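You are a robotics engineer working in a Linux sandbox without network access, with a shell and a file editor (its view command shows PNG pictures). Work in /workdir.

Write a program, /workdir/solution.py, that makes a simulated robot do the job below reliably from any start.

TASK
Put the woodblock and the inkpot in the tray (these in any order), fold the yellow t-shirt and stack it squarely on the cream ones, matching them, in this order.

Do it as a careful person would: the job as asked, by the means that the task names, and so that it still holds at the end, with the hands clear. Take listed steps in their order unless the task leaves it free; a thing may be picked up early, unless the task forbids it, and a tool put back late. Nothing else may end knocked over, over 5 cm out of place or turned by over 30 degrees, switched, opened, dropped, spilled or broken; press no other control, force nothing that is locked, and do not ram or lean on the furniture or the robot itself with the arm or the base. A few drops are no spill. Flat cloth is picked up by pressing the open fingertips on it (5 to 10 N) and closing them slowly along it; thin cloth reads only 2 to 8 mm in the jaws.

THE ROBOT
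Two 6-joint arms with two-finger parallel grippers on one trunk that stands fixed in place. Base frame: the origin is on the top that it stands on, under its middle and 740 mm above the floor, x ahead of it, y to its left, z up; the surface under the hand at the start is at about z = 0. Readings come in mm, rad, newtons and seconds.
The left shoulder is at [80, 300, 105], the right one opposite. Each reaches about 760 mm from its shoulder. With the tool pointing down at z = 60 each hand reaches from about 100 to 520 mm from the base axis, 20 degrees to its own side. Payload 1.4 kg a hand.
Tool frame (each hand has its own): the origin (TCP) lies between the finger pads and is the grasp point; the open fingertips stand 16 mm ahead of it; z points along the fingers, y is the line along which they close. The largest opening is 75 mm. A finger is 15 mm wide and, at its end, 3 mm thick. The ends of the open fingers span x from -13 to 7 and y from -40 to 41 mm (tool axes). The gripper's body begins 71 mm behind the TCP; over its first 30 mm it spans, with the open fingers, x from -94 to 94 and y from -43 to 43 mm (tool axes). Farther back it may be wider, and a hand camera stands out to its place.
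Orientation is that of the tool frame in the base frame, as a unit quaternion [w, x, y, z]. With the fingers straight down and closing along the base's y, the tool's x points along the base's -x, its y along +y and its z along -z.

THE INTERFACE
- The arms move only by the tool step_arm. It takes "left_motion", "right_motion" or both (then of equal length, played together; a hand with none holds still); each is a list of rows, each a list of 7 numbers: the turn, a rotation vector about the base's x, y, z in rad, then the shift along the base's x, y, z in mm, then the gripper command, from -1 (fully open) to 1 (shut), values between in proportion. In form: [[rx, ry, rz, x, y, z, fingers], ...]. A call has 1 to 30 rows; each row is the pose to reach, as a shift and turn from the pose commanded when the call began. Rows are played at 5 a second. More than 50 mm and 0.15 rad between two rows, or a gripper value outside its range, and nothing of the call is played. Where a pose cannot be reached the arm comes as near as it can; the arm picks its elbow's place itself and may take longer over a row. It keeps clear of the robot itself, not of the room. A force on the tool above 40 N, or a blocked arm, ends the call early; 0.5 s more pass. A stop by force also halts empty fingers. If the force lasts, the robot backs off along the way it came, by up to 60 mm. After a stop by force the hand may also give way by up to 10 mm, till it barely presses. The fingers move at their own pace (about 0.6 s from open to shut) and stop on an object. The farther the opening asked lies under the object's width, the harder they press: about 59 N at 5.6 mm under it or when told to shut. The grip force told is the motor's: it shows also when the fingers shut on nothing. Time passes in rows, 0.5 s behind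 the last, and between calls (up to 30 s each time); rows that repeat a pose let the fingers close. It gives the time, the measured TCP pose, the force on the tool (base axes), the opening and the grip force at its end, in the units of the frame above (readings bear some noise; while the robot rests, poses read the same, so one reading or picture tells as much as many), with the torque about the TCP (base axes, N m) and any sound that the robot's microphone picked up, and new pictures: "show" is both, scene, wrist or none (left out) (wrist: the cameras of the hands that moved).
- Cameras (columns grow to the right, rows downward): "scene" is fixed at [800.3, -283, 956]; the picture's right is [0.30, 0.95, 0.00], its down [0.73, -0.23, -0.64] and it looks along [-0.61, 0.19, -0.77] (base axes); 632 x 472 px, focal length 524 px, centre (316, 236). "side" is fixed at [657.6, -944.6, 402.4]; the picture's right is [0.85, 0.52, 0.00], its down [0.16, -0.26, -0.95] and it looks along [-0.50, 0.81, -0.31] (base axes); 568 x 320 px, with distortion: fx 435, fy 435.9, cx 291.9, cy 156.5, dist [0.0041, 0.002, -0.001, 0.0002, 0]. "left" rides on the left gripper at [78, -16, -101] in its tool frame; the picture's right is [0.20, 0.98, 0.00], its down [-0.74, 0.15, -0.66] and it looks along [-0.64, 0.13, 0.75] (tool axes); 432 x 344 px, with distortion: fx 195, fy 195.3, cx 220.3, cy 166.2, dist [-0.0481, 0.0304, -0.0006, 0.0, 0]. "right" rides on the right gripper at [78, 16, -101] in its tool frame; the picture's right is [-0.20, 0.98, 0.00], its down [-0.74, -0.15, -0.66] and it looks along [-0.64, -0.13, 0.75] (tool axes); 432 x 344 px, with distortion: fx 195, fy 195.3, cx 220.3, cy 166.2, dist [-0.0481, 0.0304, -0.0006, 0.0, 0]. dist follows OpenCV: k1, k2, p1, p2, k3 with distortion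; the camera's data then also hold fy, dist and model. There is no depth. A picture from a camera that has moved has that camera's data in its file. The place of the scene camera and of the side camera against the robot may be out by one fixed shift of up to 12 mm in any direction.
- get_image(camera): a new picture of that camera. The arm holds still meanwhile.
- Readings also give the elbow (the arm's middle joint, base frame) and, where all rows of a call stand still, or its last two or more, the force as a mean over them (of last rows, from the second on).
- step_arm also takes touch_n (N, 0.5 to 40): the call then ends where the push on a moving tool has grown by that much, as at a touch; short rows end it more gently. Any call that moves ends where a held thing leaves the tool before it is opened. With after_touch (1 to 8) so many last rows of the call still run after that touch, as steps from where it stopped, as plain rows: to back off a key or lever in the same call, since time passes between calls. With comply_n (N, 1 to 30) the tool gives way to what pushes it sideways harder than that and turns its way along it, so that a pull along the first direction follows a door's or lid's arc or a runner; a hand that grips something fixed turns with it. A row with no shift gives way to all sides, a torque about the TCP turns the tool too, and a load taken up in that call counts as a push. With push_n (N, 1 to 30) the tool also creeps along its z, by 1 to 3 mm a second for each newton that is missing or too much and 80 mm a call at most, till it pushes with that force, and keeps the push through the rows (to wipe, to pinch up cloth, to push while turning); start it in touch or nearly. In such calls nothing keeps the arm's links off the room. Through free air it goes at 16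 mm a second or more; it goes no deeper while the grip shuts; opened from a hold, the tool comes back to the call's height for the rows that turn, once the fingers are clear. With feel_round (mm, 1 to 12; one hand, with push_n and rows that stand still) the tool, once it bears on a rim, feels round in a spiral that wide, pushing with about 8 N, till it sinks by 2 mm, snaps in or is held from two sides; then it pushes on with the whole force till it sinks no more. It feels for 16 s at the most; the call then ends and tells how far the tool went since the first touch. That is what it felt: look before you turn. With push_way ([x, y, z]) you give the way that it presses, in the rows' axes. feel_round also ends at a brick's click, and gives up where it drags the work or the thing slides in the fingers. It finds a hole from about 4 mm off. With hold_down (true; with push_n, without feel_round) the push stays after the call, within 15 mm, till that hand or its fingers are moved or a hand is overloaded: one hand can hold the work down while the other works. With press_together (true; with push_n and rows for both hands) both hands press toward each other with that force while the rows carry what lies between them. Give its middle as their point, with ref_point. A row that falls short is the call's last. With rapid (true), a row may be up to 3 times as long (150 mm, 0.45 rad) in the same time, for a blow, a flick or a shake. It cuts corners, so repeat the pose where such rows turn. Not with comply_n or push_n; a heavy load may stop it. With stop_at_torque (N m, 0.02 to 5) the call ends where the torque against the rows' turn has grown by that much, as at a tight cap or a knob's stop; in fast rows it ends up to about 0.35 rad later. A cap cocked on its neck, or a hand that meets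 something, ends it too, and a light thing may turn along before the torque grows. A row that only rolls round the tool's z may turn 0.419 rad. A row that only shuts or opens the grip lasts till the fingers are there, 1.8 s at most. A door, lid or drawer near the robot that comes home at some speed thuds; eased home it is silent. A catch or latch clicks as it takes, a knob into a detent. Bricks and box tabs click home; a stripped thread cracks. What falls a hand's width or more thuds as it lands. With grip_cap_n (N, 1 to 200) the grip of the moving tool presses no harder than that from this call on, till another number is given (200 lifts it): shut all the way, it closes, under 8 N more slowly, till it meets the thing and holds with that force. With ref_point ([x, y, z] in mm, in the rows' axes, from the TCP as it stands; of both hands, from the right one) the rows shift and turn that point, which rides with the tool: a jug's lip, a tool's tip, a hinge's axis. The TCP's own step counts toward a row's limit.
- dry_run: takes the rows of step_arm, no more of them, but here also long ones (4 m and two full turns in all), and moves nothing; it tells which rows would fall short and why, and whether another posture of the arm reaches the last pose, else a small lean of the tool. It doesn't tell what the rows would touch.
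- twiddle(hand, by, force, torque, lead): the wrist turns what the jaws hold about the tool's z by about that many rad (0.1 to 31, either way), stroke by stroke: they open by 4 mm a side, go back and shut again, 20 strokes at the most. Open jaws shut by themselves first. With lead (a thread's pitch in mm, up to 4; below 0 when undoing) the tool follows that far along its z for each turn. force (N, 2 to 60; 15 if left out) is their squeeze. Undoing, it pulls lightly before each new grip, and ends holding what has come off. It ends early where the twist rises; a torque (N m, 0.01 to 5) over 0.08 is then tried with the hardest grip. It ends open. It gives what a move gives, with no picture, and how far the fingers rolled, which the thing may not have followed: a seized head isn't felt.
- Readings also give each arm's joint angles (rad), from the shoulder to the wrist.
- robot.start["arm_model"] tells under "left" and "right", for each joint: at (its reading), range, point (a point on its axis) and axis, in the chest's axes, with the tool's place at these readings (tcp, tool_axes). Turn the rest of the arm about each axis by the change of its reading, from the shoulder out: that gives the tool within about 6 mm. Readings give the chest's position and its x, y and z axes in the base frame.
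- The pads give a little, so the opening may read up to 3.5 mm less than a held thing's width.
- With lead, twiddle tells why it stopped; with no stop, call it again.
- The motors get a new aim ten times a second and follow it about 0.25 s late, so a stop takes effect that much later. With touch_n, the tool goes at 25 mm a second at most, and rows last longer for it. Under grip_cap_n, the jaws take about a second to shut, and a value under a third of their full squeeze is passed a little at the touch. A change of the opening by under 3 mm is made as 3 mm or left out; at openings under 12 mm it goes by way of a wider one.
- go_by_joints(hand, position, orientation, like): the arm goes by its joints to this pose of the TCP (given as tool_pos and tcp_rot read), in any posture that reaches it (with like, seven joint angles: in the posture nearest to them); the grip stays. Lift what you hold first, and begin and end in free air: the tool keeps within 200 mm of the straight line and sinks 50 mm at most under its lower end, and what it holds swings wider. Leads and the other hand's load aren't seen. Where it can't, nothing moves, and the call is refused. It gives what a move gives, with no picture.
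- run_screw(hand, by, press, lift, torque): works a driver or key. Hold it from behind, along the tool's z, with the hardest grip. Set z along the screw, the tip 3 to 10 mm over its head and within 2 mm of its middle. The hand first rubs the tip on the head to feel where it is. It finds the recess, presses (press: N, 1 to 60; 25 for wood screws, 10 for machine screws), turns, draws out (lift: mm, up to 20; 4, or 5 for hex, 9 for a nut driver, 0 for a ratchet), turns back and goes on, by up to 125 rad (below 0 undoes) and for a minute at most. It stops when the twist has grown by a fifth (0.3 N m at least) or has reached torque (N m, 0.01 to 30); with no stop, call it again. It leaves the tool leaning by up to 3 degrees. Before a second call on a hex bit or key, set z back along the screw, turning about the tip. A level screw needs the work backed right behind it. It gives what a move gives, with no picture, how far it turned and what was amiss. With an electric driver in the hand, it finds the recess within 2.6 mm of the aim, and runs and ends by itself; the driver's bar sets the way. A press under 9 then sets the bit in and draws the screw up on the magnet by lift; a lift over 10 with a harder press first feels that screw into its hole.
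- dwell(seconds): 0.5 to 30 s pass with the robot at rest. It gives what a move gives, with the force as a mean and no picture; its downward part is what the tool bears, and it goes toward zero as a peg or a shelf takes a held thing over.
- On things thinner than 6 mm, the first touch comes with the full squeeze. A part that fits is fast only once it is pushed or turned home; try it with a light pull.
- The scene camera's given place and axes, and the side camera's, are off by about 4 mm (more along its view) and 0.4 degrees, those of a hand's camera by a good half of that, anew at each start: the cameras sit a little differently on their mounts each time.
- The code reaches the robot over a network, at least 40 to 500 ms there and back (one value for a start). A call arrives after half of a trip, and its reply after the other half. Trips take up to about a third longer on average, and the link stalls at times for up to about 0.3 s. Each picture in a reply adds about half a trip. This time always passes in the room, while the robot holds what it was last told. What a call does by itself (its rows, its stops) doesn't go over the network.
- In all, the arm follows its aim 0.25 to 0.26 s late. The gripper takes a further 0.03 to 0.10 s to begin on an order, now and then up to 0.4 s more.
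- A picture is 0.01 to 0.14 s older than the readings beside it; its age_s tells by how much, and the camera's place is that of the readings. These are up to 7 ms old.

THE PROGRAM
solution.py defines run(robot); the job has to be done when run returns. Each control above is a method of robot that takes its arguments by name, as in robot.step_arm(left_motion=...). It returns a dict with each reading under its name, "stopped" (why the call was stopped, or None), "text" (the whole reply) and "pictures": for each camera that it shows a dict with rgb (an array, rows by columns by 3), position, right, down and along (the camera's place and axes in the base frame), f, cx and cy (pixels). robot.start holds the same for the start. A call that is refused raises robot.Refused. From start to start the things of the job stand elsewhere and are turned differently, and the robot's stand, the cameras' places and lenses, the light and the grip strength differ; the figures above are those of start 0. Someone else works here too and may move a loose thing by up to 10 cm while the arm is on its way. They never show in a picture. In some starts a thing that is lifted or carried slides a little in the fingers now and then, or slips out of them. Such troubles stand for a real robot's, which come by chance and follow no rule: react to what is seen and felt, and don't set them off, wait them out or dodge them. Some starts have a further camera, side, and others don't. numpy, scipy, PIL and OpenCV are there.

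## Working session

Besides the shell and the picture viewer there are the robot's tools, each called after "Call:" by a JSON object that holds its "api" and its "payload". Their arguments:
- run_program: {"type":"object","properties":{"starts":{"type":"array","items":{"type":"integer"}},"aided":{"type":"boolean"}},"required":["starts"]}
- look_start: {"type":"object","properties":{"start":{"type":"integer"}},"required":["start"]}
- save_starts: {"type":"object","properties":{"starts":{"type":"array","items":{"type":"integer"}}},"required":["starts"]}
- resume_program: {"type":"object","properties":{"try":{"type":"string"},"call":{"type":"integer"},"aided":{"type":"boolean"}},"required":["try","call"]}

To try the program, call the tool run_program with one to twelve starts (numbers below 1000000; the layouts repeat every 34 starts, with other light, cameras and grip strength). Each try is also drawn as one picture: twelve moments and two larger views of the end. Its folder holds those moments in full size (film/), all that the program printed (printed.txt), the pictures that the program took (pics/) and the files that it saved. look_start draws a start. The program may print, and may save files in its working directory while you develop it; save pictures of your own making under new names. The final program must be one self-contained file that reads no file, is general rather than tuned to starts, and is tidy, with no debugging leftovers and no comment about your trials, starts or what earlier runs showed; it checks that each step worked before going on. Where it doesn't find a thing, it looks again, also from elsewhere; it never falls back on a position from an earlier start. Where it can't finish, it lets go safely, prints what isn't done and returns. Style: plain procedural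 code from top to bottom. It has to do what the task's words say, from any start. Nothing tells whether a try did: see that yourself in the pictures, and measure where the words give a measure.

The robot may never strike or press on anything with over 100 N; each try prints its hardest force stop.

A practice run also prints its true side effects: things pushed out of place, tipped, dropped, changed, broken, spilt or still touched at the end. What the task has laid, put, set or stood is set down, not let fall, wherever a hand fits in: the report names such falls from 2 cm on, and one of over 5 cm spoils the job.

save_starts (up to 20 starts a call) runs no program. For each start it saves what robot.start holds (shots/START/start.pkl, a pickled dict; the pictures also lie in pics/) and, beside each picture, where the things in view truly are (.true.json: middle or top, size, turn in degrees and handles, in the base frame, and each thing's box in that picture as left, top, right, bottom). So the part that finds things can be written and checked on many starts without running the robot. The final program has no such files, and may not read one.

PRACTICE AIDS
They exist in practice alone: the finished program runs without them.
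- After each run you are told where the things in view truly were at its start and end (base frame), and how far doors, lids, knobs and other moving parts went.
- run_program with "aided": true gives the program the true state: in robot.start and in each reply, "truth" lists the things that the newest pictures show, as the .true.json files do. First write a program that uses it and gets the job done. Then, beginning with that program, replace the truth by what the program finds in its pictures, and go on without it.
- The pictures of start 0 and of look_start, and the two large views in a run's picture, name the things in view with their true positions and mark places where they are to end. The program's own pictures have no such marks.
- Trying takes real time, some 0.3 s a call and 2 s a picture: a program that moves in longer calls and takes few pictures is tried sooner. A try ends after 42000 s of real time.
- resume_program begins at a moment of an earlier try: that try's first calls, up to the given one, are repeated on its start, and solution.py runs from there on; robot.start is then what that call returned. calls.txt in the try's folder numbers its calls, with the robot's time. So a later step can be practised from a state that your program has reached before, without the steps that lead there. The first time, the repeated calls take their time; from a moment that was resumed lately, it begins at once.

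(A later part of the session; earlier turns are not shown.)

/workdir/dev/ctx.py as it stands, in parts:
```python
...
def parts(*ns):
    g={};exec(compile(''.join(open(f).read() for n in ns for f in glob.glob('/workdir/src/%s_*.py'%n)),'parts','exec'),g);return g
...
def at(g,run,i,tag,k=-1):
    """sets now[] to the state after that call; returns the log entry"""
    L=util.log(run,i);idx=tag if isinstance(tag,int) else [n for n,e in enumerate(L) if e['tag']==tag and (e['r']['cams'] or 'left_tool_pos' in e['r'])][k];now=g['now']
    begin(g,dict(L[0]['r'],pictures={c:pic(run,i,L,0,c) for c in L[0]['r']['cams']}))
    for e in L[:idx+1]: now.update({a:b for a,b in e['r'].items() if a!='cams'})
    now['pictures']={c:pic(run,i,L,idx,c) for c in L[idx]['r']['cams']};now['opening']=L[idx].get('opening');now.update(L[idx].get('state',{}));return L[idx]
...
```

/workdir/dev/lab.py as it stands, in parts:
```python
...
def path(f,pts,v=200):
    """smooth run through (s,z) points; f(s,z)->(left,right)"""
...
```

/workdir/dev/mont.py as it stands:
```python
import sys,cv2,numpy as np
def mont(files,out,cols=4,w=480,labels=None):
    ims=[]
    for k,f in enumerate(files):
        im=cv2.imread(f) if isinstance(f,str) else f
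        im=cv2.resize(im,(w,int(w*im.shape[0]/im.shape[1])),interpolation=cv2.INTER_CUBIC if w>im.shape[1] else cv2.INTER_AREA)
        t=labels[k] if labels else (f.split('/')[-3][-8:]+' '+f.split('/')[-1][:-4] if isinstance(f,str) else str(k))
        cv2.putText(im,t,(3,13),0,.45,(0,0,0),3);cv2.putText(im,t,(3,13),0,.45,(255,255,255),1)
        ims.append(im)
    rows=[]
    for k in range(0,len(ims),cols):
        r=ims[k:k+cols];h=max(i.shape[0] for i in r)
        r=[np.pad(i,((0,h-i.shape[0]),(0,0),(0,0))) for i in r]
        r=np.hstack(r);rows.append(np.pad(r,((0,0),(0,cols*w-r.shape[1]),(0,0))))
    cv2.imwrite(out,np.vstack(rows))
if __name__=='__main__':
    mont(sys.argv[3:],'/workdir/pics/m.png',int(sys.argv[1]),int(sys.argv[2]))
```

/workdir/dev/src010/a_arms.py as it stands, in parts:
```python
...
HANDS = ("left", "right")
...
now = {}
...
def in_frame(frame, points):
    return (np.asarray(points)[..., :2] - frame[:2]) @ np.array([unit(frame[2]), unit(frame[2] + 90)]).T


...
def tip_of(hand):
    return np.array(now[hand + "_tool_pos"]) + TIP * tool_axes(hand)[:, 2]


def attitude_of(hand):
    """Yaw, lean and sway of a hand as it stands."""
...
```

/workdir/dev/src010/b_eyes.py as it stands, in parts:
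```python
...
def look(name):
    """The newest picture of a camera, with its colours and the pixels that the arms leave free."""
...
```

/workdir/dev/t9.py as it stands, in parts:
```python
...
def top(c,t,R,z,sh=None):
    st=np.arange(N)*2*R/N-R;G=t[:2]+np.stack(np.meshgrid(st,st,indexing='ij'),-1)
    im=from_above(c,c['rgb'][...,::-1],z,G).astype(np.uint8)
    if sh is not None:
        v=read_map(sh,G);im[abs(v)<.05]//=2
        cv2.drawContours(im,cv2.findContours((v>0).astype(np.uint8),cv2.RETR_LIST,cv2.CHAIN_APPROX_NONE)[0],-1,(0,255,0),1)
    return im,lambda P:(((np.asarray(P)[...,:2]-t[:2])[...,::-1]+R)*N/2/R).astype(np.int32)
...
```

```bash
cd /workdir; cat dev/cloth.py; cat dev/sim.py; cat dev/pair.sh dev/two.sh
```

```text
"""local two-layer shirt (XPBD) + rasteriser"""
import numpy as np,cv2
from scipy.spatial import Delaunay
from jit import jit,arr
H0=11.5
def pattern():
    half=[((0,56),'s'),((29,100),'s'),((45,140),'s'),((140,230),'o'),((198,178),'s'),((180,163),'s'),((428,163),'o')]
    pts=[(np.array(p,float),k) for p,k in half];pts+=[(np.array([p[0],-p[1]]),k) for (p,_),k in zip(pts[::-1],['s','s','o','s','s','s','n'])]
    out=[];key={};U=[];side=[];T=[]
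    for face,depth in ((1,58),(-1,13)):
        B=[];seam=[]
        for i,(p,k) in enumerate(pts):
            q=pts[(i+1)%len(pts)][0]
            if k=='n':
                t=np.linspace(0,np.pi,200);c=np.stack([depth*np.sin(t),-56*np.cos(t)],1);s=np.r_[0,np.cumsum(np.linalg.norm(np.diff(c,axis=0),axis=1))];n=round(s[-1]/H0)
                seg=[c[np.searchsorted(s,s[-1]*j/n)] for j in range(n)]
            else: n=max(1,round(np.linalg.norm(q-p)/H0));seg=[p+(q-p)*j/n for j in range(n)]
            B+=seg;seam+=[k=='s' or j==0 for j in range(n)]
        B=np.array(B);poly=B.astype(np.float32)
        rg=np.random.RandomState(face+5)
        G=np.array([(u+(j%2)*H0/2,j*H0*.866) for j in range(-26,27) for u in np.arange(0,440,H0)])+rg.randn(53*39,2)*.5
        G=G[[cv2.pointPolygonTest(poly,tuple(map(float,g)),True)>H0*.55 for g in G]]
        Q=np.vstack([B,G])
        for it in range(6):
            t=Delaunay(Q).simplices;t=t[[cv2.pointPolygonTest(poly,tuple(map(float,c)),True)>1 for c in Q[t].mean(1)]]
            if it==5: break
            s=np.zeros_like(Q);n=np.zeros(len(Q))
            for a in range(3): np.add.at(s,t[:,a],Q[t].sum(1)-Q[t[:,a]]);np.add.at(n,t[:,a],2)
            Q[len(B):]=(s/n[:,None])[len(B):]
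        ix=[]
        for j,q in enumerate(Q):
            sm=j<len(B) and seam[j];k=(round(q[0],2),round(q[1],2))
            if sm and k in key: ix.append(key[k]);continue
            ix.append(len(U));U.append(q);side.append(0 if sm else face)
            if sm: key[k]=ix[-1]
        a,b=Q[t[:,1]]-Q[t[:,0]],Q[t[:,2]]-Q[t[:,0]];f=(a[:,0]*b[:,1]-a[:,1]*b[:,0])*face<0;t[f]=t[f][:,::-1]
        T+=[(*np.array(ix)[x],face) for x in t]
    return np.array(U),np.array(side),np.array(T)
UV,SIDE,TRI=pattern();N=len(UV);NT=len(TRI)
ed={}
for t in TRI:
    for k in range(3): ed.setdefault(tuple(sorted((t[k],t[(k+1)%3]))),[]).append(t[(k+2)%3])
rg=np.random.RandomState(0);EL=list(ed);rg.shuffle(EL);NE=len(EL);BL=[(*e,*ed[e]) for e in EL if len(ed[e])==2];NB=len(BL)
X=arr('X',N,'v');P=arr('P',N,'v');V=arr('V',N,'v');E=arr('E',2*NE,'i');RL=arr('RL',NE,'f');BI=arr('BI',4*NB,'i');BK=arr('BK',2*NB,'v');T=arr('T',4*NT,'i');TG=arr('TG',4*NT,'v')
HEAD=arr('HEAD',32768,'i');NEXT=arr('NEXT',NT,'i');CEN=arr('CEN',NT,'v');MAXC=200000;CI=arr('CI',2*MAXC,'i');CS=arr('CS',MAXC,'f');K=arr('K',16,'i');F=arr('F',16,'f')
BOX=arr('BOX',64,'v');AT=arr('AT',256,'i');AW=arr('AW',256,'v');AP=arr('AP',256,'v');AV=arr('AV',256,'v')
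UVV=arr('UVV',N,'v');UVT=arr('UVT',NT,'v');UVV[:,:2]=UV;UVV[:,2]=SIDE;UVT[:,:2]=UV[TRI[:,:3]].mean(1);UVT[:,2]=TRI[:,3]
E[:]=np.array(EL).ravel();RL[:]=[np.linalg.norm(UV[a]-UV[b]) for a,b in EL];BI[:]=np.array(BL).ravel();T[:]=TRI.ravel()
def cot(a,b): return a@b/abs(a[0]*b[1]-a[1]*b[0])
def area(a,b): return abs(a[0]*b[1]-a[1]*b[0])/2
MASS=sum(area(UV[t[1]]-UV[t[0]],UV[t[2]]-UV[t[0]]) for t in TRI)/N;DT=1/1500
KS=[];AS=[]
for a,b,c,d in BL:
    e=UV[b]-UV[a];c1,c2,c3,c4=cot(e,UV[c]-UV[a]),cot(e,UV[d]-UV[a]),cot(-e,UV[c]-UV[b]),cot(-e,UV[d]-UV[b])
    KS.append([c1/(c1+c3),c2/(c2+c4),(c1+c3)/np.sqrt(e@e),(c2+c4)/np.sqrt(e@e),e@e]);AS.append(area(e,UV[c]-UV[a])+area(e,UV[d]-UV[a]))
KS=np.array(KS);AS=np.array(AS)
def material(c=15,mu_t=.5,mu_c=.6,damp=3.,squash=.3,th=2.):
    p,q,a,b,ee=KS.T;den=a*a+b*b+(a*p+b*q)**2+(a*(1-p)+b*(1-q))**2+MASS*AS/ee/(9810*c**3*DT*DT)
    BK[:NB]=np.stack([p,q,a/den,b/den],1)
    F[:6]=[mu_t,mu_c,1-damp*DT,squash,th,0]
@jit
def geom():
    for t in range(0,4*NT,4):
        a=X[T[t]];u=X[T[t+1]]-a;v=X[T[t+2]]-a;n=cross(u,v);s=1/(dot(n,n)+1e-6)
        TG[t]=a;TG[t+1]=n*sqrt(s);TG[t+2]=cross(v,n)*s;TG[t+3]=cross(n,u)*s
@jit
def broad():
    geom()
    for i in range(32768): HEAD[i]=-1
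    for t in range(NT):
        c=(X[T[4*t]]+X[T[4*t+1]]+X[T[4*t+2]])*.333333;CEN[t]=c;c=c*.08
        h=(int(c.x)&31)|((int(c.y)&31)<<5)|((int(c.z)&31)<<10);NEXT[t]=HEAD[h];HEAD[h]=t
    m=0
    for i in range(N):
        p=X[i];c=p*.08;cx=int(c.x);cy=int(c.y);cz=int(c.z)
        for z in range(cz-1,cz+2):
            for y in range(cy-1,cy+2):
                for x in range(cx-1,cx+2):
                    t=HEAD[(x&31)|((y&31)<<5)|((z&31)<<10)]
                    while t>=0:
                        r=p-CEN[t]
                        if dot(r,r)<130:
                            q=4*t;r=p-TG[q];d=dot(r,TG[q+1]);u=dot(r,TG[q+2]);v=dot(r,TG[q+3])
                            if abs(d)<6 and min(u,v,1-u-v)>-.33 and T[q]!=i and T[q+1]!=i and T[q+2]!=i and m<MAXC:
                                CI[2*m]=i;CI[2*m+1]=q;CS[m]=1.
                                r=UVV[i]-UVT[t]
                                if d<0 or r.x*r.x+r.y*r.y<70 and UVV[i].z*UVT[t].z<0: CS[m]=-1.
                                m+=1
                        t=NEXT[t]
    K[0]=m
@jit
def sub():
    g=vec(0,0,-9810*1.0)*DT;f=F[2];sq=F[3]*.5;th=F[4]
    for i in range(N):
        v=(V[i]+g)*f;P[i]=X[i];X[i]=X[i]+v*DT
    for k in range(NB):
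        q=4*k;a=BI[q];b=BI[q+1];c=BI[q+2];d=BI[q+3];w=BK[k];o=X[a]
        e=X[b]-o;u=cross(e,X[c]-o);v=cross(X[d]-o,e);s=1/sqrt(vec(dot(u,u),dot(v,v),dot(e,e),1)+1e-4);u=u*s.x;v=v*s.y
        h=sqrt(max(dot(u,v)*.5+.5,1e-4));h=min(max(dot(cross(u,v),e)*s.z/(2*h*(1+h)),-1),1);h=h*(4-.86*h*h)
        u=u*(h*w.z);v=v*(h*w.w)
        X[c]+=u;X[d]+=v;r=u*w.x+v*w.y;X[b]-=r;X[a]=o-u-v+r
    for k in range(NE):
        a=E[2*k];b=E[2*k+1];r=X[b]-X[a];e=1-RL[k]/sqrt(dot(r,r));r=r*max(e*.5,e*sq)
        X[a]+=r;X[b]-=r
    for k in range(K[2]):
        q=AT[k];a=T[q];b=T[q+1];c=T[q+2];w=AW[k];AP[k]+=AV[k]
        r=(AP[k]-X[a]*w.x-X[b]*w.y-X[c]*w.z)*w.w
        X[a]+=r*w.x;X[b]+=r*w.y;X[c]+=r*w.z
    geom()
    for k in range(K[0]):
        i=CI[2*k];q=CI[2*k+1];r=X[i]-TG[q];n=TG[q+1]*CS[k];h=dot(r,n)
        if h>th+.3: continue
        u=dot(r,TG[q+2]).x;v=dot(r,TG[q+3]).x;w=1-u-v;o=min(u,v,w)
        if o<-.03:
            if h<0: CS[k]=-CS[k]
            if o<-.2: continue
        u=max(u,0);v=max(v,0);w=max(w,0);s=1/(u+v+w);u*=s;v*=s;w*=s
        a=T[q];b=T[q+1];c=T[q+2];r=X[i]-X[a]*w-X[b]*u-X[c]*v
        if o<-.03:
            h=sqrt(dot(r,r))+1e-6;n=r/h
        else: h=dot(r,n)
        if h>=th: continue
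        e=min(th-h,1.);m=r-(P[i]-P[a]*w-P[b]*u-P[c]*v);mn=dot(m,n);m=m-n*mn
        e=min(e,max(-mn,0)+.06)
        r=(n*e-m*min(1,F[1]*e/(sqrt(dot(m,m))+1e-9)))/(1+u*u+v*v+w*w)
        X[i]+=r;X[a]-=r*w;X[b]-=r*u;X[c]-=r*v
    for k in range(0,4*K[1],4):
        o=BOX[k];hs=BOX[k+1];ax=BOX[k+2];ay=vec(-ax.y,ax.x,0);rad=BOX[k+3].x
        for i in range(N):
            r=X[i]-o
            if r.z>hs.z+rad: continue
            r=vec(dot(r,ax),dot(r,ay),r.z);r=r-min(max(r,-hs),hs);h=sqrt(dot(r,r))
            if h>=rad or h<1e-6: continue
            n=(ax*r.x+ay*r.y+vec(0,0,r.z))/h;e=rad-h;m=X[i]-P[i];m=m-n*dot(m,n)
            X[i]+=n*e-m*min(1,BOX[k+3].y*e/(sqrt(dot(m,m))+1e-9))
    top=0.
    for i in range(N):
        v=(X[i]-P[i])/DT;V[i]=v;top+=dot(v,v)
    F[5]=sqrt(top/N)
@jit
def advance(n:int):
    for j in range(n):
        broad()
        for k in range(10): sub()
def boxes(L):
    """(centre, half size, yaw deg, rounding, mu)"""
    for k,(c,h,yaw,rad,mu) in enumerate(L):
        BOX[4*k:4*k+4]=[[*c,0],[*(np.array(h)-rad),0],[np.cos(np.radians(yaw)),np.sin(np.radians(yaw)),0,0],[rad+1,mu,0,0]]
    K[1]=len(L)
def flat(p,yaw):
    c,s=np.cos(np.radians(yaw)),np.sin(np.radians(yaw))
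    X[:,0]=p[0]+c*UV[:,0]-s*UV[:,1];X[:,1]=p[1]+s*UV[:,0]+c*UV[:,1];X[:,2]=2.3+1.2*SIDE;V[:]=0
def hits(p):
    """layers under the point p, top first: (z, triangle, weights)"""
    A=X[TRI[:,:3],:3].astype(float);u=A[:,1]-A[:,0];v=A[:,2]-A[:,0];r=np.array(p[:2])-A[:,0,:2];d=u[:,0]*v[:,1]-u[:,1]*v[:,0]+1e-9
    a=(r[:,0]*v[:,1]-r[:,1]*v[:,0])/d;b=(u[:,0]*r[:,1]-u[:,1]*r[:,0])/d;W=np.stack([1-a-b,a,b],1)
    return sorted([(W[t]@A[t,:,2],t,W[t]) for t in np.where(W.min(1)>=0)[0]],key=lambda x:-x[0])
def near(u,v,face=1): return int(np.argmin(np.hypot(UV[:,0]-u,UV[:,1]-v)+1000*(SIDE==-face)))
# ---- rasteriser: screen triangles -> triangle id and weights per pixel
MW=1400;ZB=arr('ZB',MW*1000,'f');IB=arr('IB',MW*1000,'v');SV=arr('SV',3*NT+9000,'v')
@jit
def raster(n:int,w:int,h:int):
    for i in range(w*h): ZB[i]=0.
    for t in range(n):
        a=SV[3*t];b=SV[3*t+1];c=SV[3*t+2];lo=min(a,b,c);hi=max(a,b,c)
        if lo.z<=0: continue
        u=b-a;v=c-a;d=1/(u.x*v.y-u.y*v.x+1e-9)
        for y in range(max(int(lo.y)+1,0),min(int(hi.y)+1,h)):
            for x in range(max(int(lo.x)+1,0),min(int(hi.x)+1,w)):
                rx=x-a.x;ry=y-a.y;p=(rx*v.y-ry*v.x)*d;q=(u.x*ry-u.y*rx)*d
                if min(p,q,1-p-q)>=-1e-4:
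                    z=a.z+p*u.z+q*v.z
                    if z>ZB[y*w+x]: ZB[y*w+x]=z;IB[y*w+x]=vec(p*b.z/z,q*c.z/z,t)
def texture(face):
    im=np.zeros((450,520,3),np.uint8);im[:]=(225,185,70);c=lambda u,v:(int(v+260),int(u));dk=(170,135,50)
    cv2.line(im,c(418,-170),c(418,170),dk,2)
    for r in (0,): cv2.ellipse(im,c(0,0),(78,80 if face>0 else 30),0,0,180,dk,3)
    for s in (1,-1): cv2.polylines(im,[np.array([c(26,130*s),c(90,131*s),c(140,142*s),c(172,166*s)])],False,dk,2);cv2.line(im,c(92,232*s),c(175,186*s),dk,2)
    if face>0:
        for v in range(-55,56,11): cv2.line(im,c(128+v*.15,v-6),c(172+v*.15,v+4),(70,105,60),5)
    return im
TEX=np.stack([texture(1),texture(-1)]).astype(np.float32)
def draw(project,eye,w,h,extra=None,tint=False):
    """project(points)->(x,y,1/depth); extra=(triangles n,3,3 ; colours n,3). Returns rgb, mask, 1/depth"""
    A=X[:,:3].astype(float);S=project(A)[TRI[:,:3]].reshape(-1,3)
    if extra is not None: S=np.vstack([S,project(extra[0].reshape(-1,3))])
    SV[:len(S),:3]=S;raster(len(S)//3,w,h)
    z=ZB[:w*h].reshape(h,w).copy();m=z>0;I=IB[:w*h].reshape(h,w,4)[m];t=I[:,2].astype(int);col=np.zeros((len(t),3));c=t<NT
    fn=np.cross(A[TRI[:,1]]-A[TRI[:,0]],A[TRI[:,2]]-A[TRI[:,0]]);vn=np.zeros_like(A)
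    for k in range(3): np.add.at(vn,TRI[:,k],fn)
    tc=t[c];W=np.stack([1-I[c,0]-I[c,1],I[c,0],I[c,1]],1)[...,None];v=TRI[tc,:3]
    n=(vn[v]*W).sum(1);n/=np.linalg.norm(n,axis=1,keepdims=True)+1e-9;uv=(UV[v]*W).sum(1);out=((eye-A[v[:,0]])*fn[tc]).sum(1)>0;n[~out]*=-1
    back=(TRI[tc,3]<0)|~out;tx=TEX[back.astype(int),np.clip(uv[:,0],0,449).astype(int),np.clip(uv[:,1]+260,0,519).astype(int)]
    if tint: tx[TRI[tc,3]<0]*=[1,.72,.9];tx[abs(uv[:,1])>131+np.clip(uv[:,0]-110,0,70)*.6]*=[.8,1,2.4]
    col[c]=tx*(.55+.47*np.clip(n@[.35,.3,.887],-.5,1))[:,None]
    if extra is not None: col[~c]=extra[1][t[~c]-NT]
    im=np.zeros((h,w,3),np.float32);im[m]=col
    return im,m,z
def view(c,look=(0,0,-1),up=(-1,0,0),mm=700,n=420,extra=None):
    a=np.array(look,float);a/=np.linalg.norm(a);r=np.cross(a,up);r/=np.linalg.norm(r);d=np.cross(a,r);eye=np.array(c)-a*4000;k=2*n/mm*4000
    def project(A): A=A-eye;z=A@a;return np.stack([n+k*(A@r)/z,n+k*(A@d)/z,1/z],1)
    im,m,z=draw(project,eye,2*n,2*n,extra,True);im[~m]=(110,125,110)
    dep=np.where(m,1/np.maximum(z,1e-9),4600).astype(np.float32);im*=np.clip(1-np.clip(dep-cv2.GaussianBlur(cv2.erode(dep,np.ones((3,3))),(0,0),2)-2,0,8)/20,0,1)[...,None]
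    return cv2.resize(np.clip(im,0,255).astype(np.uint8),(n,n),interpolation=cv2.INTER_AREA)[...,::-1].copy()
material()
if __name__=='__main__':
    import time;from mont import mont
    print(N,NT,NE,NB);boxes([((0,0,-50),(2000,2000,50),0,8,.5)]);flat((100,0),0);t=time.time();advance(150);print(time.time()-t,K[0],F[5],X[:,2].max(),np.ptp(X[UV[:,0]>400,1]))
    ims=[view((320,0,0)),view((320,0,0),(-1,.5,-.5),(0,0,1))]
    k=0;J=[near(97,235),near(97,-235)]
    for j in J:
        for z,t,w in hits(X[j]): AT[k]=4*t;AW[k]=[*w,1/(w@w)];AP[k]=[*X[j,:2],z,0];k+=1
    K[2]=k
    for d,s in (((0,0,450),2),((0,0,0),1.5),((-100,0,-100),1),((-345,0,-345),2),((0,0,0),.5)):
        AV[:k,:3]=np.array(d)/(s*1500);t=time.time();advance(int(s*150));print((time.time()-t)/s,K[0],F[5],X[:,2].min(),X[:,2].max())
        ims.append(view(X[:,:3].mean(0),(-1,.7,-.5),(0,0,1)))
    K[2]=0;advance(150);print(F[5],X[:,2].max());ims.append(view(X[:,:3].mean(0)))
    mont(ims,'/workdir/pics/m.png',4,420)
"""stand-in robot: kinematics, lag, the local cloth and flat-shaded pictures"""
import sys,os,pickle,json,time,numpy as np,cv2
sys.path.insert(0,'/workdir/dev')
import util,kin,lab,cloth
from lab import HANDS as LH,A3,tick,boxtris,X,V,at
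from kin import Rot,Rz
HS=('left','right')
np.set_printoptions(precision=1,suppress=True,linewidth=200,legacy='1.25');COLS=int(os.environ.get('COLS',8))
CLOTH=not os.environ.get('NOCLOTH')
class Sim:
    class Refused(Exception): pass
    def __init__(s,i,g):
        s.g=g;s.s0=util.start(i);s.T=util.things(i);s.t=0;s.n=0;s.i=i;s.ims=[];s.dragged=False;s.held={};s.worst={}
        s.c={h:(np.array(s.s0[h+'_tool_pos']),Rot.from_quat(np.roll(s.s0[h+'_tcp_rot'],-1)).as_matrix(),75.) for h in HS}
        b=s.T['stock board'];p=s.T['cream1'];s.front=480 if b['centre'][0]<310 else 530 if b['centre'][0]<355 else 580
        cloth.material(*[(15,.5,.6),(13,.8,.4),(17,.4,.8)][int(os.environ.get('MAT',0))])
        lab.world(s.front,(*p['centre'][:2],p['yaw']-90));s.err=np.random.RandomState(i).randn(3)*[6,6,2]
        cloth.flat(np.array(s.T['yellow t-shirt']['centre'][:2])-[100,0],0);c=X[:,:2].mean(0);X[:,:2]=c+(X[:,:2]-c)*.5
        for h in LH.values(): h['at']=[]
        s.start=s.rep(['scene','left','right'])
    def balls(s,h): p,R,_=s.c[h];return s.g['arm_shape'](h,p+16*R[:,2],R)[1]
    def picture(s,name):
        c={k:v for k,v in s.s0['pictures'][name].items() if k!='rgb'};H,W=s.s0['pictures'][name]['rgb'].shape[:2]
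        if name in HS:
            p,R,_=s.c[name];p0=np.array(s.s0[name+'_tool_pos']);R0=Rot.from_quat(np.roll(s.s0[name+'_tcp_rot'],-1)).as_matrix();M=R@R0.T
            c.update(position=p+M@(c['position']-p0),**{k:M@c[k] for k in('right','down','along')})
        c['dist']=None;t=dict(c);t['position']=c['position']+(s.err if name=='scene' else 0)
        def project(A): d=A-t['position'];z=d@t['along'];return np.c_[util.proj(t,A),np.where(z>5,1/np.maximum(z,1),-1)]
        B=[]
        for n,col in(('stock board',(205,170,120)),('cream1',(235,230,215)),('cream0',(235,230,215)),('tray',(70,100,160)),('inkpot',(50,110,75)),('woodblock',(205,165,115))):
            x=s.T[n];B+=[boxtris(np.array(x['centre']),np.array([20.3,5.5,20]),a,col) for a in range(0,180,30)] if n=='inkpot' else [boxtris(np.array(x['centre']),np.array(x['size'])/2,x['yaw'],col)]
        im,m,z=cloth.draw(project,t['position'],W,H,(np.vstack([b[0] for b in B]),np.vstack([b[1] for b in B])))
        v,u=np.mgrid[:H,:W];ray=((u-t['cx'])/t['f'])[...,None]*t['right']+((v-t['cy'])/t.get('fy',t['f']))[...,None]*t['down']+t['along']
        P=t['position']+ray*(t['position'][2]/np.maximum(-ray[...,2],1e-3))[...,None];im[~m]=np.where((P[...,0]<s.front)[...,None],(132,142,126),(110,75,50))[~m]
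        for h in HS:
            if h==name: continue
            for b,r in zip(s.balls(h),s.g['RADII']):
                q=project(b[None])[0]
                if q[2]>0: im[((u-q[0])**2+(v-q[1])**2<(r*t['f']*q[2])**2)&(z<q[2])]=(55,55,58)
        c['rgb']=np.clip(im,0,255).astype(np.uint8);return c
    def rep(s,cams=(),text=''):
        r=dict(time_s=s.t,stopped=None,text=text,pictures={c:s.picture(c) for c in cams})
        for h,(p,R,w) in s.c.items():
            r[h+'_tool_pos']=list(p);r[h+'_tcp_rot']=list(np.roll(Rot.from_matrix(R).as_quat(),1));r[h+'_force']=[0,0,0];r[h+'_mean force']=[0,0,0]
            r[h+'_grip_width']=max(w,min(s.T[s.held[h][0]]['size'][:2])-2 if h in s.held else (4.2 if 'side' in str(s.g.get('TAG')) else 2.6) if LH[h[0]]['at'] or not(CLOTH and s.dragged) else 0)
        y=s.T['yellow t-shirt']
        if s.dragged:
            rect=cv2.boxPoints(cv2.minAreaRect(X[:,:2].astype(np.float32)))
            y=dict(name=y['name'],centre=X[:,:3].mean(0).tolist(),own_corners=[at(*a).round().tolist() for a in((440,-166),(440,166),(165,205),(165,-205))],neck=((at(0,60)+at(0,-60)+at(12,0))/3).tolist(),top_z=float(X[:,2].max()),corners=[[*map(float,q),0] for q in rect])
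        r['truth']=[x for n,x in s.T.items() if n!='yellow t-shirt']+[y]
        if 'scene' in cams or 'side' in cams: tg=s.g.get('TAG',[s.n])[0];hang=any(H['at'] for H in LH.values());lab.shot('',('x' if 'sides' in tg else 'y') if hang else 't',520);s.ims.append((tg,lab.IMS[-1] if 'scene' in cams and s.dragged else None))
        return r
    def get_image(s,camera): s.t+=.3;return s.rep([camera])
    def dry_run(s,**k): return s.rep()
    def grab(s,h,p,R,w):
        z0=p[2]+16*R[2,2];c0=p+16*R[:,2];H=LH[h[0]];J=[];ex=R[:,0]*[1,1,0];ex/=np.linalg.norm(ex);ey=R[:,1];up=A3(0,0,1)
        for x in(-6,5):
            for k in(-1,0,1):
                c=c0+x*ex+k*w/2*ey;hs=cloth.hits(c);n=len(hs)
                for j,(z,t,wt) in enumerate(hs):
                    cur=A3(c[0],c[1],z);m=n-1-j;q1=c0+x*ex+(k*(1.6+2.2*m)*ey+(1.5+2*m)*up if k else (w/2-1+2.2*m)*up);qp=c+(1.2+2.1*m)*up
                    a=[t,wt,R.T@(cur-p),cur];H['at'].append(a);J.append((a,a[2].copy(),R.T@(q1-p),R.T@(qp-p),k))
        return J
    def step_arm(s,left_motion=None,right_motion=None,rapid=False,push_n=None,show='none',**kw):
        s.n+=1;M={h:m for h,m in zip(HS,(left_motion,right_motion)) if m};n=len(left_motion or right_motion);text='';tag=s.g.get('TAG',[s.n])[0]
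        assert all(len(m)==n for m in M.values()) and 1<=n<=30 and not(rapid and push_n)
        seq={}
        for h,m in M.items():
            p0,R0,w0=s.c[h];seq[h]=[s.c[h]];k=3 if rapid else 1
            for row in m:
                p=p0+row[3:6];R=Rot.from_rotvec(row[:3]).as_matrix()@R0;lp,lR,_=seq[h][-1]
                assert np.linalg.norm(p-lp)<=50*k and Rot.from_matrix(R@lR.T).magnitude()<=.15*k and abs(row[6])<=1,(h,tag,np.linalg.norm(p-lp),Rot.from_matrix(R@lR.T).magnitude(),row[6])
                q,mg=kin.ik(h,p,R)
                if mg<0: s.worst[tag,h,'unreach']=min(s.worst.get((tag,h,'unreach'),0),round(mg,2))
                dq=np.abs(q-kin.ik(h,lp,lR)[0]).max()
                if dq>.62: s.worst[tag,h,'jump']=max(s.worst.get((tag,h,'jump'),0),round(dq,2))
                seq[h].append((p,R,37.5*(1-row[6])))
        for k in range(1,n+1):
            for h in M: s.c[h]=seq[h][k]
            d=s.g['gap'](s.balls('left'),s.g['RADII'],s.balls('right'),s.g['RADII'])
            if d<15: s.worst[tag,'gap']=min(s.worst.get((tag,'gap'),99),round(d))
        live=CLOTH and s.dragged
        for h in M:
            p,R,w=s.c[h];tip=p+16*R[:,2]
            if h in s.held:
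                nm,off,dy=s.held[h];s.T[nm]['centre']=(tip+R@off).tolist();s.T[nm]['yaw']=dy+np.degrees(np.arctan2(R[1,1],R[0,1]))
                if w>20: del s.held[h];s.T[nm]['centre'][2]=10+s.T[nm]['size'][2]/2
            elif w<1 and not push_n and seq[h][0][2]>20:
                for nm in('inkpot','woodblock'):
                    if np.linalg.norm(tip-s.T[nm]['centre'])<30: s.held[h]=(nm,R.T@(s.T[nm]['centre']-tip),s.T[nm]['yaw']-np.degrees(np.arctan2(R[1,1],R[0,1])))
        if push_n:
            J=[]
            for h in M:
                p,R,w=s.c[h];p=p.copy();p[2]=-16*R[2,2]+(48 if s.g['in_frame'](np.array([*s.T['cream1']['centre'][:2],0]),p).__abs__().max()<112 and abs(p[1]-s.T['cream1']['centre'][1])<105 else 0);s.c[h]=(p,R,w);LH[h[0]].update(p=p,R=R)
                if live and w<1: J+=s.grab(h,p,R,seq[h][0][2])
            for u in np.arange(1,7)/6*live:
                for a,q0,q1,qp,k in J: a[2][:]=q0+(qp-q0)*u
                if live: tick()
            for u in np.arange(1,25)/24*live:
                for a,q0,q1,qp,k in J: a[2][:]=qp+(q1-qp)*(u if k else np.sqrt(1-(1-u)**2))
                if live: tick()
        elif live and any(LH[h[0]]['at'] for h in HS):
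            ts=np.clip((np.arange(1,6*n+16)[:,None]-np.arange(3,11))/6,0,n)
            for T in ts:
                for h in M:
                    p=np.mean([seq[h][min(int(t),n-1)][0]*(1-(t-min(int(t),n-1)))+seq[h][min(int(t),n-1)+1][0]*(t-min(int(t),n-1)) for t in T],0);t=T.mean();k=min(int(t),n-1)
                    R=Rot.from_rotvec(Rot.from_matrix(seq[h][k+1][1]@seq[h][k][1].T).as_rotvec()*(t-k)).as_matrix()@seq[h][k][1];LH[h[0]].update(p=p,R=R)
                    if seq[h][k][2]>15: LH[h[0]]['at']=[]
                tick()
        if not s.dragged and 'right' in M and seq['right'][0][2]<1 and s.c['right'][2]>15:
            s.dragged=True;tip=s.c['right'][0];f='/tmp/dragged.npy'
            if not os.path.exists(f):
                lab.world(2000,(-900,0,0));cloth.flat((0,0),0);lab.wait(.5);lab.pinch((400,120,0),(400,-120,0));lab.go((340,100,170),(340,-100,170));lab.go((200,90,130),(200,-90,130));lab.go((130,70,50),(130,-100,50));lab.go((190,60,50),(190,-100,50));lab.let();lab.wait(1);lab.save(f);p=s.T['cream1'];lab.world(s.front,(*p['centre'][:2],p['yaw']-90))
            lab.load(f);X[:,:2]-=(at(0,56)+at(0,-56))[:2]/2;X[:,:3]=X[:,:3]@Rz(np.radians(-10)).T+[tip[0]-120,tip[1]-205,0]
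        if 0:
            cloth.flat((0,0),0);X[:,0]=np.minimum(X[:,0],500-X[:,0]);X[:,:2]+=s.c['right'][0][:2]+[-50,135]
        elif not CLOTH and s.dragged and len(M)==2 and seq['right'][0][2]<1 and s.c['right'][2]>15:
            a,b=[s.c[h][0] for h in HS];ang=np.arctan2(*(a-b)[1::-1])-np.pi/2;cloth.flat((0,0),0);X[:,0]=np.minimum(X[:,0],460-X[:,0])-48;X[:,1]=np.clip(X[:,1],-190,190);X[:,:3]=X[:,:3]@Rz(ang).T+(a+b)/2*[1,1,0]+[0,0,50*(a[2]>50)]
        s.t+=n*.2+.8
        return s.rep({'both':['scene',*M],'scene':['scene'],'wrist':list(M),'none':[]}[show],text)
if __name__=='__main__':
    from mont import mont
    src=open('/workdir/solution.py').read();os.makedirs('/tmp/fk%d'%os.getpid(),exist_ok=True);os.chdir('/tmp/fk%d'%os.getpid());ims=[];labs=[]
    for i in map(int,sys.argv[1:]):
        g={};exec(compile(src,'solution.py','exec'),g);exec(os.environ.get('SET',''),g);f=Sim(i,g);t=time.time()
        if os.environ.get('Q'): g['print']=lambda *a,**k:print(*a) if str(a[0])[:4] in('TROU','Stop') else None
        g['run'](f);p=f.T['cream1']
        print('start',i,'time',round(f.t,1),'calls',f.n,'cpu',round(time.time()-t,1),f.worst,lab.fmt(lab.judge(p['centre'],p['yaw']-90)) if CLOTH and np.median(X[:,2])>45 else '')
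        if os.environ.get('L'): [print(e['tag'],np.array(e['r'].get('left_tool_pos',0)).round(),np.array(e['r'].get('right_tool_pos',0)).round(),e['strain'] and {h:max(v) for h,v in e['strain'].items()},e.get('notes')) for e in g['LOG'] if any(t in e['tag'] for t in os.environ['L'].split())]
        if os.environ.get('N'): print(*[n for e in g['LOG'] for n in e.get('notes',[]) if n[0] in os.environ['N'].split()])
        print('   strain',{(e['tag'],h[0]):max(v) for e in g.get('LOG',[]) for h,v in (e['strain'] or {}).items() if max(v)>2.5})
        for tg,im in f.ims:
            if any(t in tg for t in os.environ.get('TAGS','.').split()) and im is not None: ims.append(im);labs.append('%d %s'%(i,tg[:22]))
        if CLOTH: lab.shot('end','t',330);ims.append(lab.IMS[-1]);labs.append('end');k=-len(ims)%COLS;ims+=[0*ims[-1]]*k;labs+=['']*k
    if CLOTH: mont(ims,os.environ.get('OUT','/workdir/pics/m.png'),COLS,int(os.environ.get('W',240)),labs)
    os.system('rm -rf /tmp/fk%d'%os.getpid())
#!/bin/bash
# pair.sh "env a" "starts a" "env b" "starts b"
cd /workdir; export Q=1
(eval "$1 OUT=/tmp/o0.png python3 dev/sim.py $2" >/tmp/a.txt 2>&1 & eval "$3 OUT=/tmp/o1.png python3 dev/sim.py $4" >/tmp/b.txt 2>&1; wait); cat /tmp/a.txt /tmp/b.txt | grep -v "strain {}"
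[ -z "$NOCLOTH" ] && python3 -c "
import cv2,numpy as np
cv2.imwrite('/workdir/pics/m.png',np.vstack([cv2.imread('/tmp/o%d.png'%k) for k in (0,1)]))"
true
#!/bin/bash
# two.sh script mat0 mat1 args
s=$1;a=$2;b=$3;shift 3
(python3 $s $a "$@" >/tmp/a.txt 2>&1 & python3 $s $b "$@" >/tmp/b.txt 2>&1; wait); cat /tmp/a.txt /tmp/b.txt
python3 -c "
import cv2,numpy as np
a=np.hstack([cv2.imread('/tmp/o%d.png'%k) for k in (0,1)]);k=min(1,1800/a.shape[1]);cv2.imwrite('/workdir/pics/m.png',cv2.resize(a,None,fx=k,fy=k,interpolation=cv2.INTER_AREA))"
```

```bash
cd /workdir
cat > /tmp/q.py <<'EOF'
import sys;sys.path.insert(0,'/workdir/dev')
from ctx import *
g=parts('a','b','c','e');globals().update({k:v for k,v in g.items() if k[0]!='_'})
np.set_printoptions(precision=0,suppress=True,linewidth=220,legacy='1.25')
for i in (137,140,143,148,150,151,152,154,157):
    L=util.log(10,i);n=[n for n,e in enumerate(L) if any(x[0]=='lengths' for x in e.get('notes',[]))][0];x=[x for x in L[n]['notes'] if x[0]=='lengths'][0];col=x[2]
    print(i,np.round(x[1]))
    for m in range(n):
        if L[m]['tag']=='lay_down.carry' and 'left_tool_pos' in L[m]['r']:
            now.update(L[m]['r']);y=util.yel(L[m])
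            print('   ',*[np.r_[in_frame(col,tip_of(h)),tip_of(h)[2],attitude_of(h)[1:]] for h in HANDS],len(L[m]['args']['left_motion']),'w',[now[h+'_grip_width'] for h in HANDS], (np.c_[in_frame(col,y['own_corners']),np.array(y['own_corners'])[:,2]].round().astype(int).tolist() if y and 'own_corners' in y else ''))
    y=util.yel(L[n]);print('    ->',np.c_[in_frame(col,y['own_corners']),np.array(y['own_corners'])[:,2]].round().astype(int).tolist(),in_frame(col,y['neck']),y['top_z'])
EOF
python3 /tmp/q.py
```

```text
137 [210. 204. 200.]
    [ 45.  99. 403. -10.  68.] [  42. -100.  412.   20.   53.] 14 w [2.1, 2.1] [[111, -106, 44], [103, 67, 11], [-14, 134, 279], [-6, -142, 308]]
    [261. 100. 199. -10.  41.] [262. -97. 193.  10.  40.] 9 w [2.1, 2.1] [[85, -119, 9], [91, 86, 8], [200, 117, 78], [208, -123, 91]]
    [50. 97. 27. 10.  0.] [ 51. -97.  29.  -5.   1.] 8 w [2.1, 2.1] [[82, -118, 2], [82, 83, 9], [156, 111, 11], [157, -137, 5]]
    [31. 97.  8. 10.  0.] [ 31. -97.   9.  -5.   1.] 2 w [2.1, 2.1] [[68, -118, 1], [73, 82, 10], [138, 113, 10], [138, -134, 5]]
    -> [[69, -118, 2], [81, 76, 13], [139, 113, 10], [139, -134, 5]] [16.  6.] 47.0
140 [220. 216. 216.]
    [ 46. 101. 456. -15.  69.] [ 44. -97. 458.  11.  63.] 17 w [1.9, 2.4] [[84, -81, 97], [97, 78, 79], [-19, 142, 350], [11, -170, 361]]
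    [262. 100. 245. -10.  46.] [264. -99. 247.   5.  41.] 9 w [1.9, 2.2] [[119, -68, 4], [92, 96, 49], [200, 124, 137], [210, -162, 154]]
    [49. 95. 72.  9. -0.] [ 49. -95.  77. -10.   0.] 8 w [1.9, 2.2] [[119, -68, 3], [92, 96, 49], [152, 149, 58], [139, -145, 1]]
    [30. 99. 57. 10. -0.] [ 30. -99.  55. -10.   0.] 2 w [1.9, 2.2] [[117, -67, 4], [92, 96, 49], [138, 161, 36], [139, -145, 1]]
    -> [[117, -67, 5], [92, 96, 49], [140, 161, 27], [139, -145, 1]] [17.  6.] 77.0
143 [206. 200. 196.]
    [ 47. 115. 431.   5.  72.] [  42. -106.  453.    9.   63.] 18 w [2.0, 2.3] [[119, -117, 54], [97, 128, 51], [15, 157, 319], [36, -155, 306]]
    [260. 109. 240.   6.  46.] [ 265. -105.  241.   20.   36.] 9 w [2.0, 2.3] [[104, -91, 9], [96, 132, 54], [217, 173, 133], [211, -150, 117]]
    [ 53. 110.  72.   6.   0.] [  53. -104.   76.   -1.    1.] 8 w [2.0, 2.3] [[103, -91, 7], [86, 134, 52], [110, 154, 3], [144, -173, 2]]
    [ 36. 108.  61.   6.   1.] [  36. -108.   57.   -0.    1.] 2 w [2.0, 2.3] [[100, -91, 7], [75, 132, 59], [91, 149, 7], [145, -174, 1]]
    -> [[100, -91, 7], [77, 133, 58], [90, 149, 8], [145, -175, 1]] [  9. -12.] 75.0
148 [210. 204. 198.]
    [ 44.  96. 446.  -1.  72.] [ 43. -89. 463.   9.  63.] 18 w [1.8, 2.2] [[124, -82, 93], [93, 89, 57], [50, 154, 329], [56, -157, 348]]
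    [260.  96. 250.  -4.  46.] [263. -90. 249.  10.  40.] 9 w [1.8, 2.2] [[143, -67, 2], [77, 86, 49], [265, 142, 132], [239, -158, 143]]
    [45. 93. 73. 10.  1.] [ 44. -92.  73. -10.   0.] 8 w [1.8, 2.2] [[142, -65, 2], [77, 86, 49], [142, 155, 33], [126, -172, 1]]
    [27. 91. 59. 11.  1.] [ 27. -91.  57. -10.   0.] 2 w [1.8, 2.2] [[141, -64, 2], [73, 84, 49], [132, 148, 18], [124, -173, 1]]
    -> [[141, -64, 2], [77, 82, 49], [133, 146, 16], [124, -174, 1]] [19.  6.] 85.0
150 [192. 188. 180.]
    [ 43.  90. 448. -24.  63.] [ 46. -88. 467.   5.  68.] 18 w [1.9, 2.3] [[114, -178, 120], [63, 61, 51], [31, 167, 318], [24, -127, 356]]
    [263.  92. 248. -11.  40.] [266. -86. 250.  10.  41.] 9 w [1.9, 2.3] [[154, -116, 2], [78, 56, 52], [244, 153, 111], [228, -133, 154]]
    [43. 88. 75. 15.  0.] [ 47. -89.  75. -10.   1.] 8 w [1.9, 2.3] [[152, -116, 2], [77, 56, 51], [157, 144, 24], [133, -132, 20]]
    [24. 87. 56. 15.  0.] [ 24. -87.  55. -10.  -1.] 2 w [1.9, 2.3] [[151, -115, 2], [72, 55, 49], [143, 145, 21], [127, -130, 20]]
    -> [[151, -115, 1], [73, 56, 50], [144, 142, 21], [127, -130, 20]] [20. 18.] 85.0
151 [204. 200. 194.]
    [ 49. 103. 443.   5.  73.] [  45. -100.  456.   14.   68.] 20 w [1.9, 2.0] [[81, -56, 74], [111, 51, 63], [23, 177, 324], [11, -172, 336]]
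    [266.  99. 240.  -5.  30.] [ 257. -102.  242.   20.   51.] 9 w [1.9, 2.0] [[89, -56, 49], [86, 66, 5], [278, 163, 130], [191, -143, 130]]
    [ 56. 101.  75.   5.   0.] [  54. -102.   74.  -10.    1.] 8 w [1.9, 1.9] [[87, -56, 49], [86, 66, 6], [134, 154, 1], [150, -140, 23]]
    [ 32. 101.  56.   5.   0.] [  32. -101.   59.  -10.    0.] 2 w [1.9, 1.9] [[83, -55, 49], [86, 66, 6], [125, 158, 1], [143, -141, 21]]
    -> [[83, -57, 49], [86, 65, 6], [125, 158, 1], [143, -141, 21]] [25. -5.] 84.0
152 [212. 198. 188.]
    [ 45. 111. 439. -23.  69.] [  43. -111.  458.   14.   64.] 17 w [2.0, 2.2] [[124, -81, 90], [92, 92, 66], [30, 158, 334], [29, -183, 344]]
    [259. 114. 242. -16.  41.] [ 266. -103.  233.   15.   35.] 9 w [2.0, 2.2] [[116, -88, 6], [50, 109, 52], [261, 146, 142], [212, -130, 130]]
    [ 60. 110.  73.   5.   0.] [  62. -109.   73.   -0.    0.] 8 w [2.2, 2.2] [[115, -87, 4], [51, 110, 52], [160, 146, 17], [130, -144, 1]]
    [ 36. 109.  58.   5.   1.] [  36. -109.   58.    0.   -0.] 2 w [2.2, 2.2] [[112, -87, 2], [40, 109, 49], [147, 148, 20], [126, -145, 1]]
    -> [[112, -87, 2], [48, 106, 49], [147, 142, 14], [126, -145, 1]] [15. -8.] 95.0
154 [212. 206. 218.]
    [ 46.  97. 448.  -5.  73.] [ 49. -96. 458.  15.  68.] 20 w [1.8, 2.2] [[99, -85, 103], [90, 68, 55], [4, 166, 323], [37, -167, 350]]
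    [266.  94. 243. -10.  36.] [256. -97. 247.  15.  51.] 9 w [1.8, 2.2] [[86, -83, 50], [59, 52, 8], [287, 144, 121], [222, -164, 145]]
    [52. 95. 75.  9.  0.] [ 53. -94.  72. -10.   0.] 8 w [1.8, 2.2] [[84, -83, 49], [61, 53, 10], [118, 116, 1], [147, -136, 23]]
    [29. 97. 57. 10.  0.] [ 29. -97.  58. -10.  -0.] 2 w [1.8, 2.2] [[84, -83, 49], [61, 54, 10], [112, 116, 1], [123, -140, 17]]
    -> [[84, -83, 49], [61, 54, 10], [112, 116, 1], [124, -139, 17]] [11.  3.] 91.0
157 [224. 216. 212.]
    [ 43. 105. 442.  39.  62.] [ 44. -93. 461.   9.  64.] 18 w [2.4, 2.2] [[139, -81, 97], [100, 87, 61], [45, 153, 317], [44, -158, 347]]
    [259. 110. 250.  11.  41.] [263. -85. 245.  16.  35.] 9 w [2.4, 2.2] [[147, -81, 2], [63, 95, 49], [211, 153, 147], [219, -130, 144]]
    [42. 96. 71.  5.  0.] [ 52. -92.  75. -10.   0.] 8 w [2.4, 2.2] [[147, -81, 2], [63, 95, 49], [134, 149, 51], [151, -169, 9]]
    [30. 97. 60.  6.  1.] [ 30. -97.  56. -11.  -0.] 2 w [2.4, 2.2] [[147, -79, 2], [54, 93, 48], [124, 149, 50], [145, -172, 10]]
    -> [[147, -79, 2], [54, 92, 49], [124, 149, 50], [147, -170, 2]] [5. 6.] 69.0
```

```bash
cd /workdir; cat > /tmp/q2.py <<'EOF'
import sys;sys.argv=['',8];sys.path.insert(0,'/workdir/dev')
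from t9 import *
ims=[];labs=[]
for i in (68,71,73,74,77,79,81,85,87,90,92,94):
    L=util.log(8,i);n=[n for n,e in enumerate(L) if any(x[0]=='lengths' for x in e.get('notes',[]))][0];x=[x for x in L[n]['notes'] if x[0]=='lengths'][0]
    e=at(g,8,i,n);y=util.yel(e);P=np.array(y['centre'])
    im,px=top(look('scene'),P,220,P[2]+8);ims.append(im);labs.append('%d %s'%(i,np.round(x[1])))
mont(ims,'/workdir/pics/m.png',6,300,labs)
EOF
python3 /tmp/q2.py
```

```text
(no output)
```

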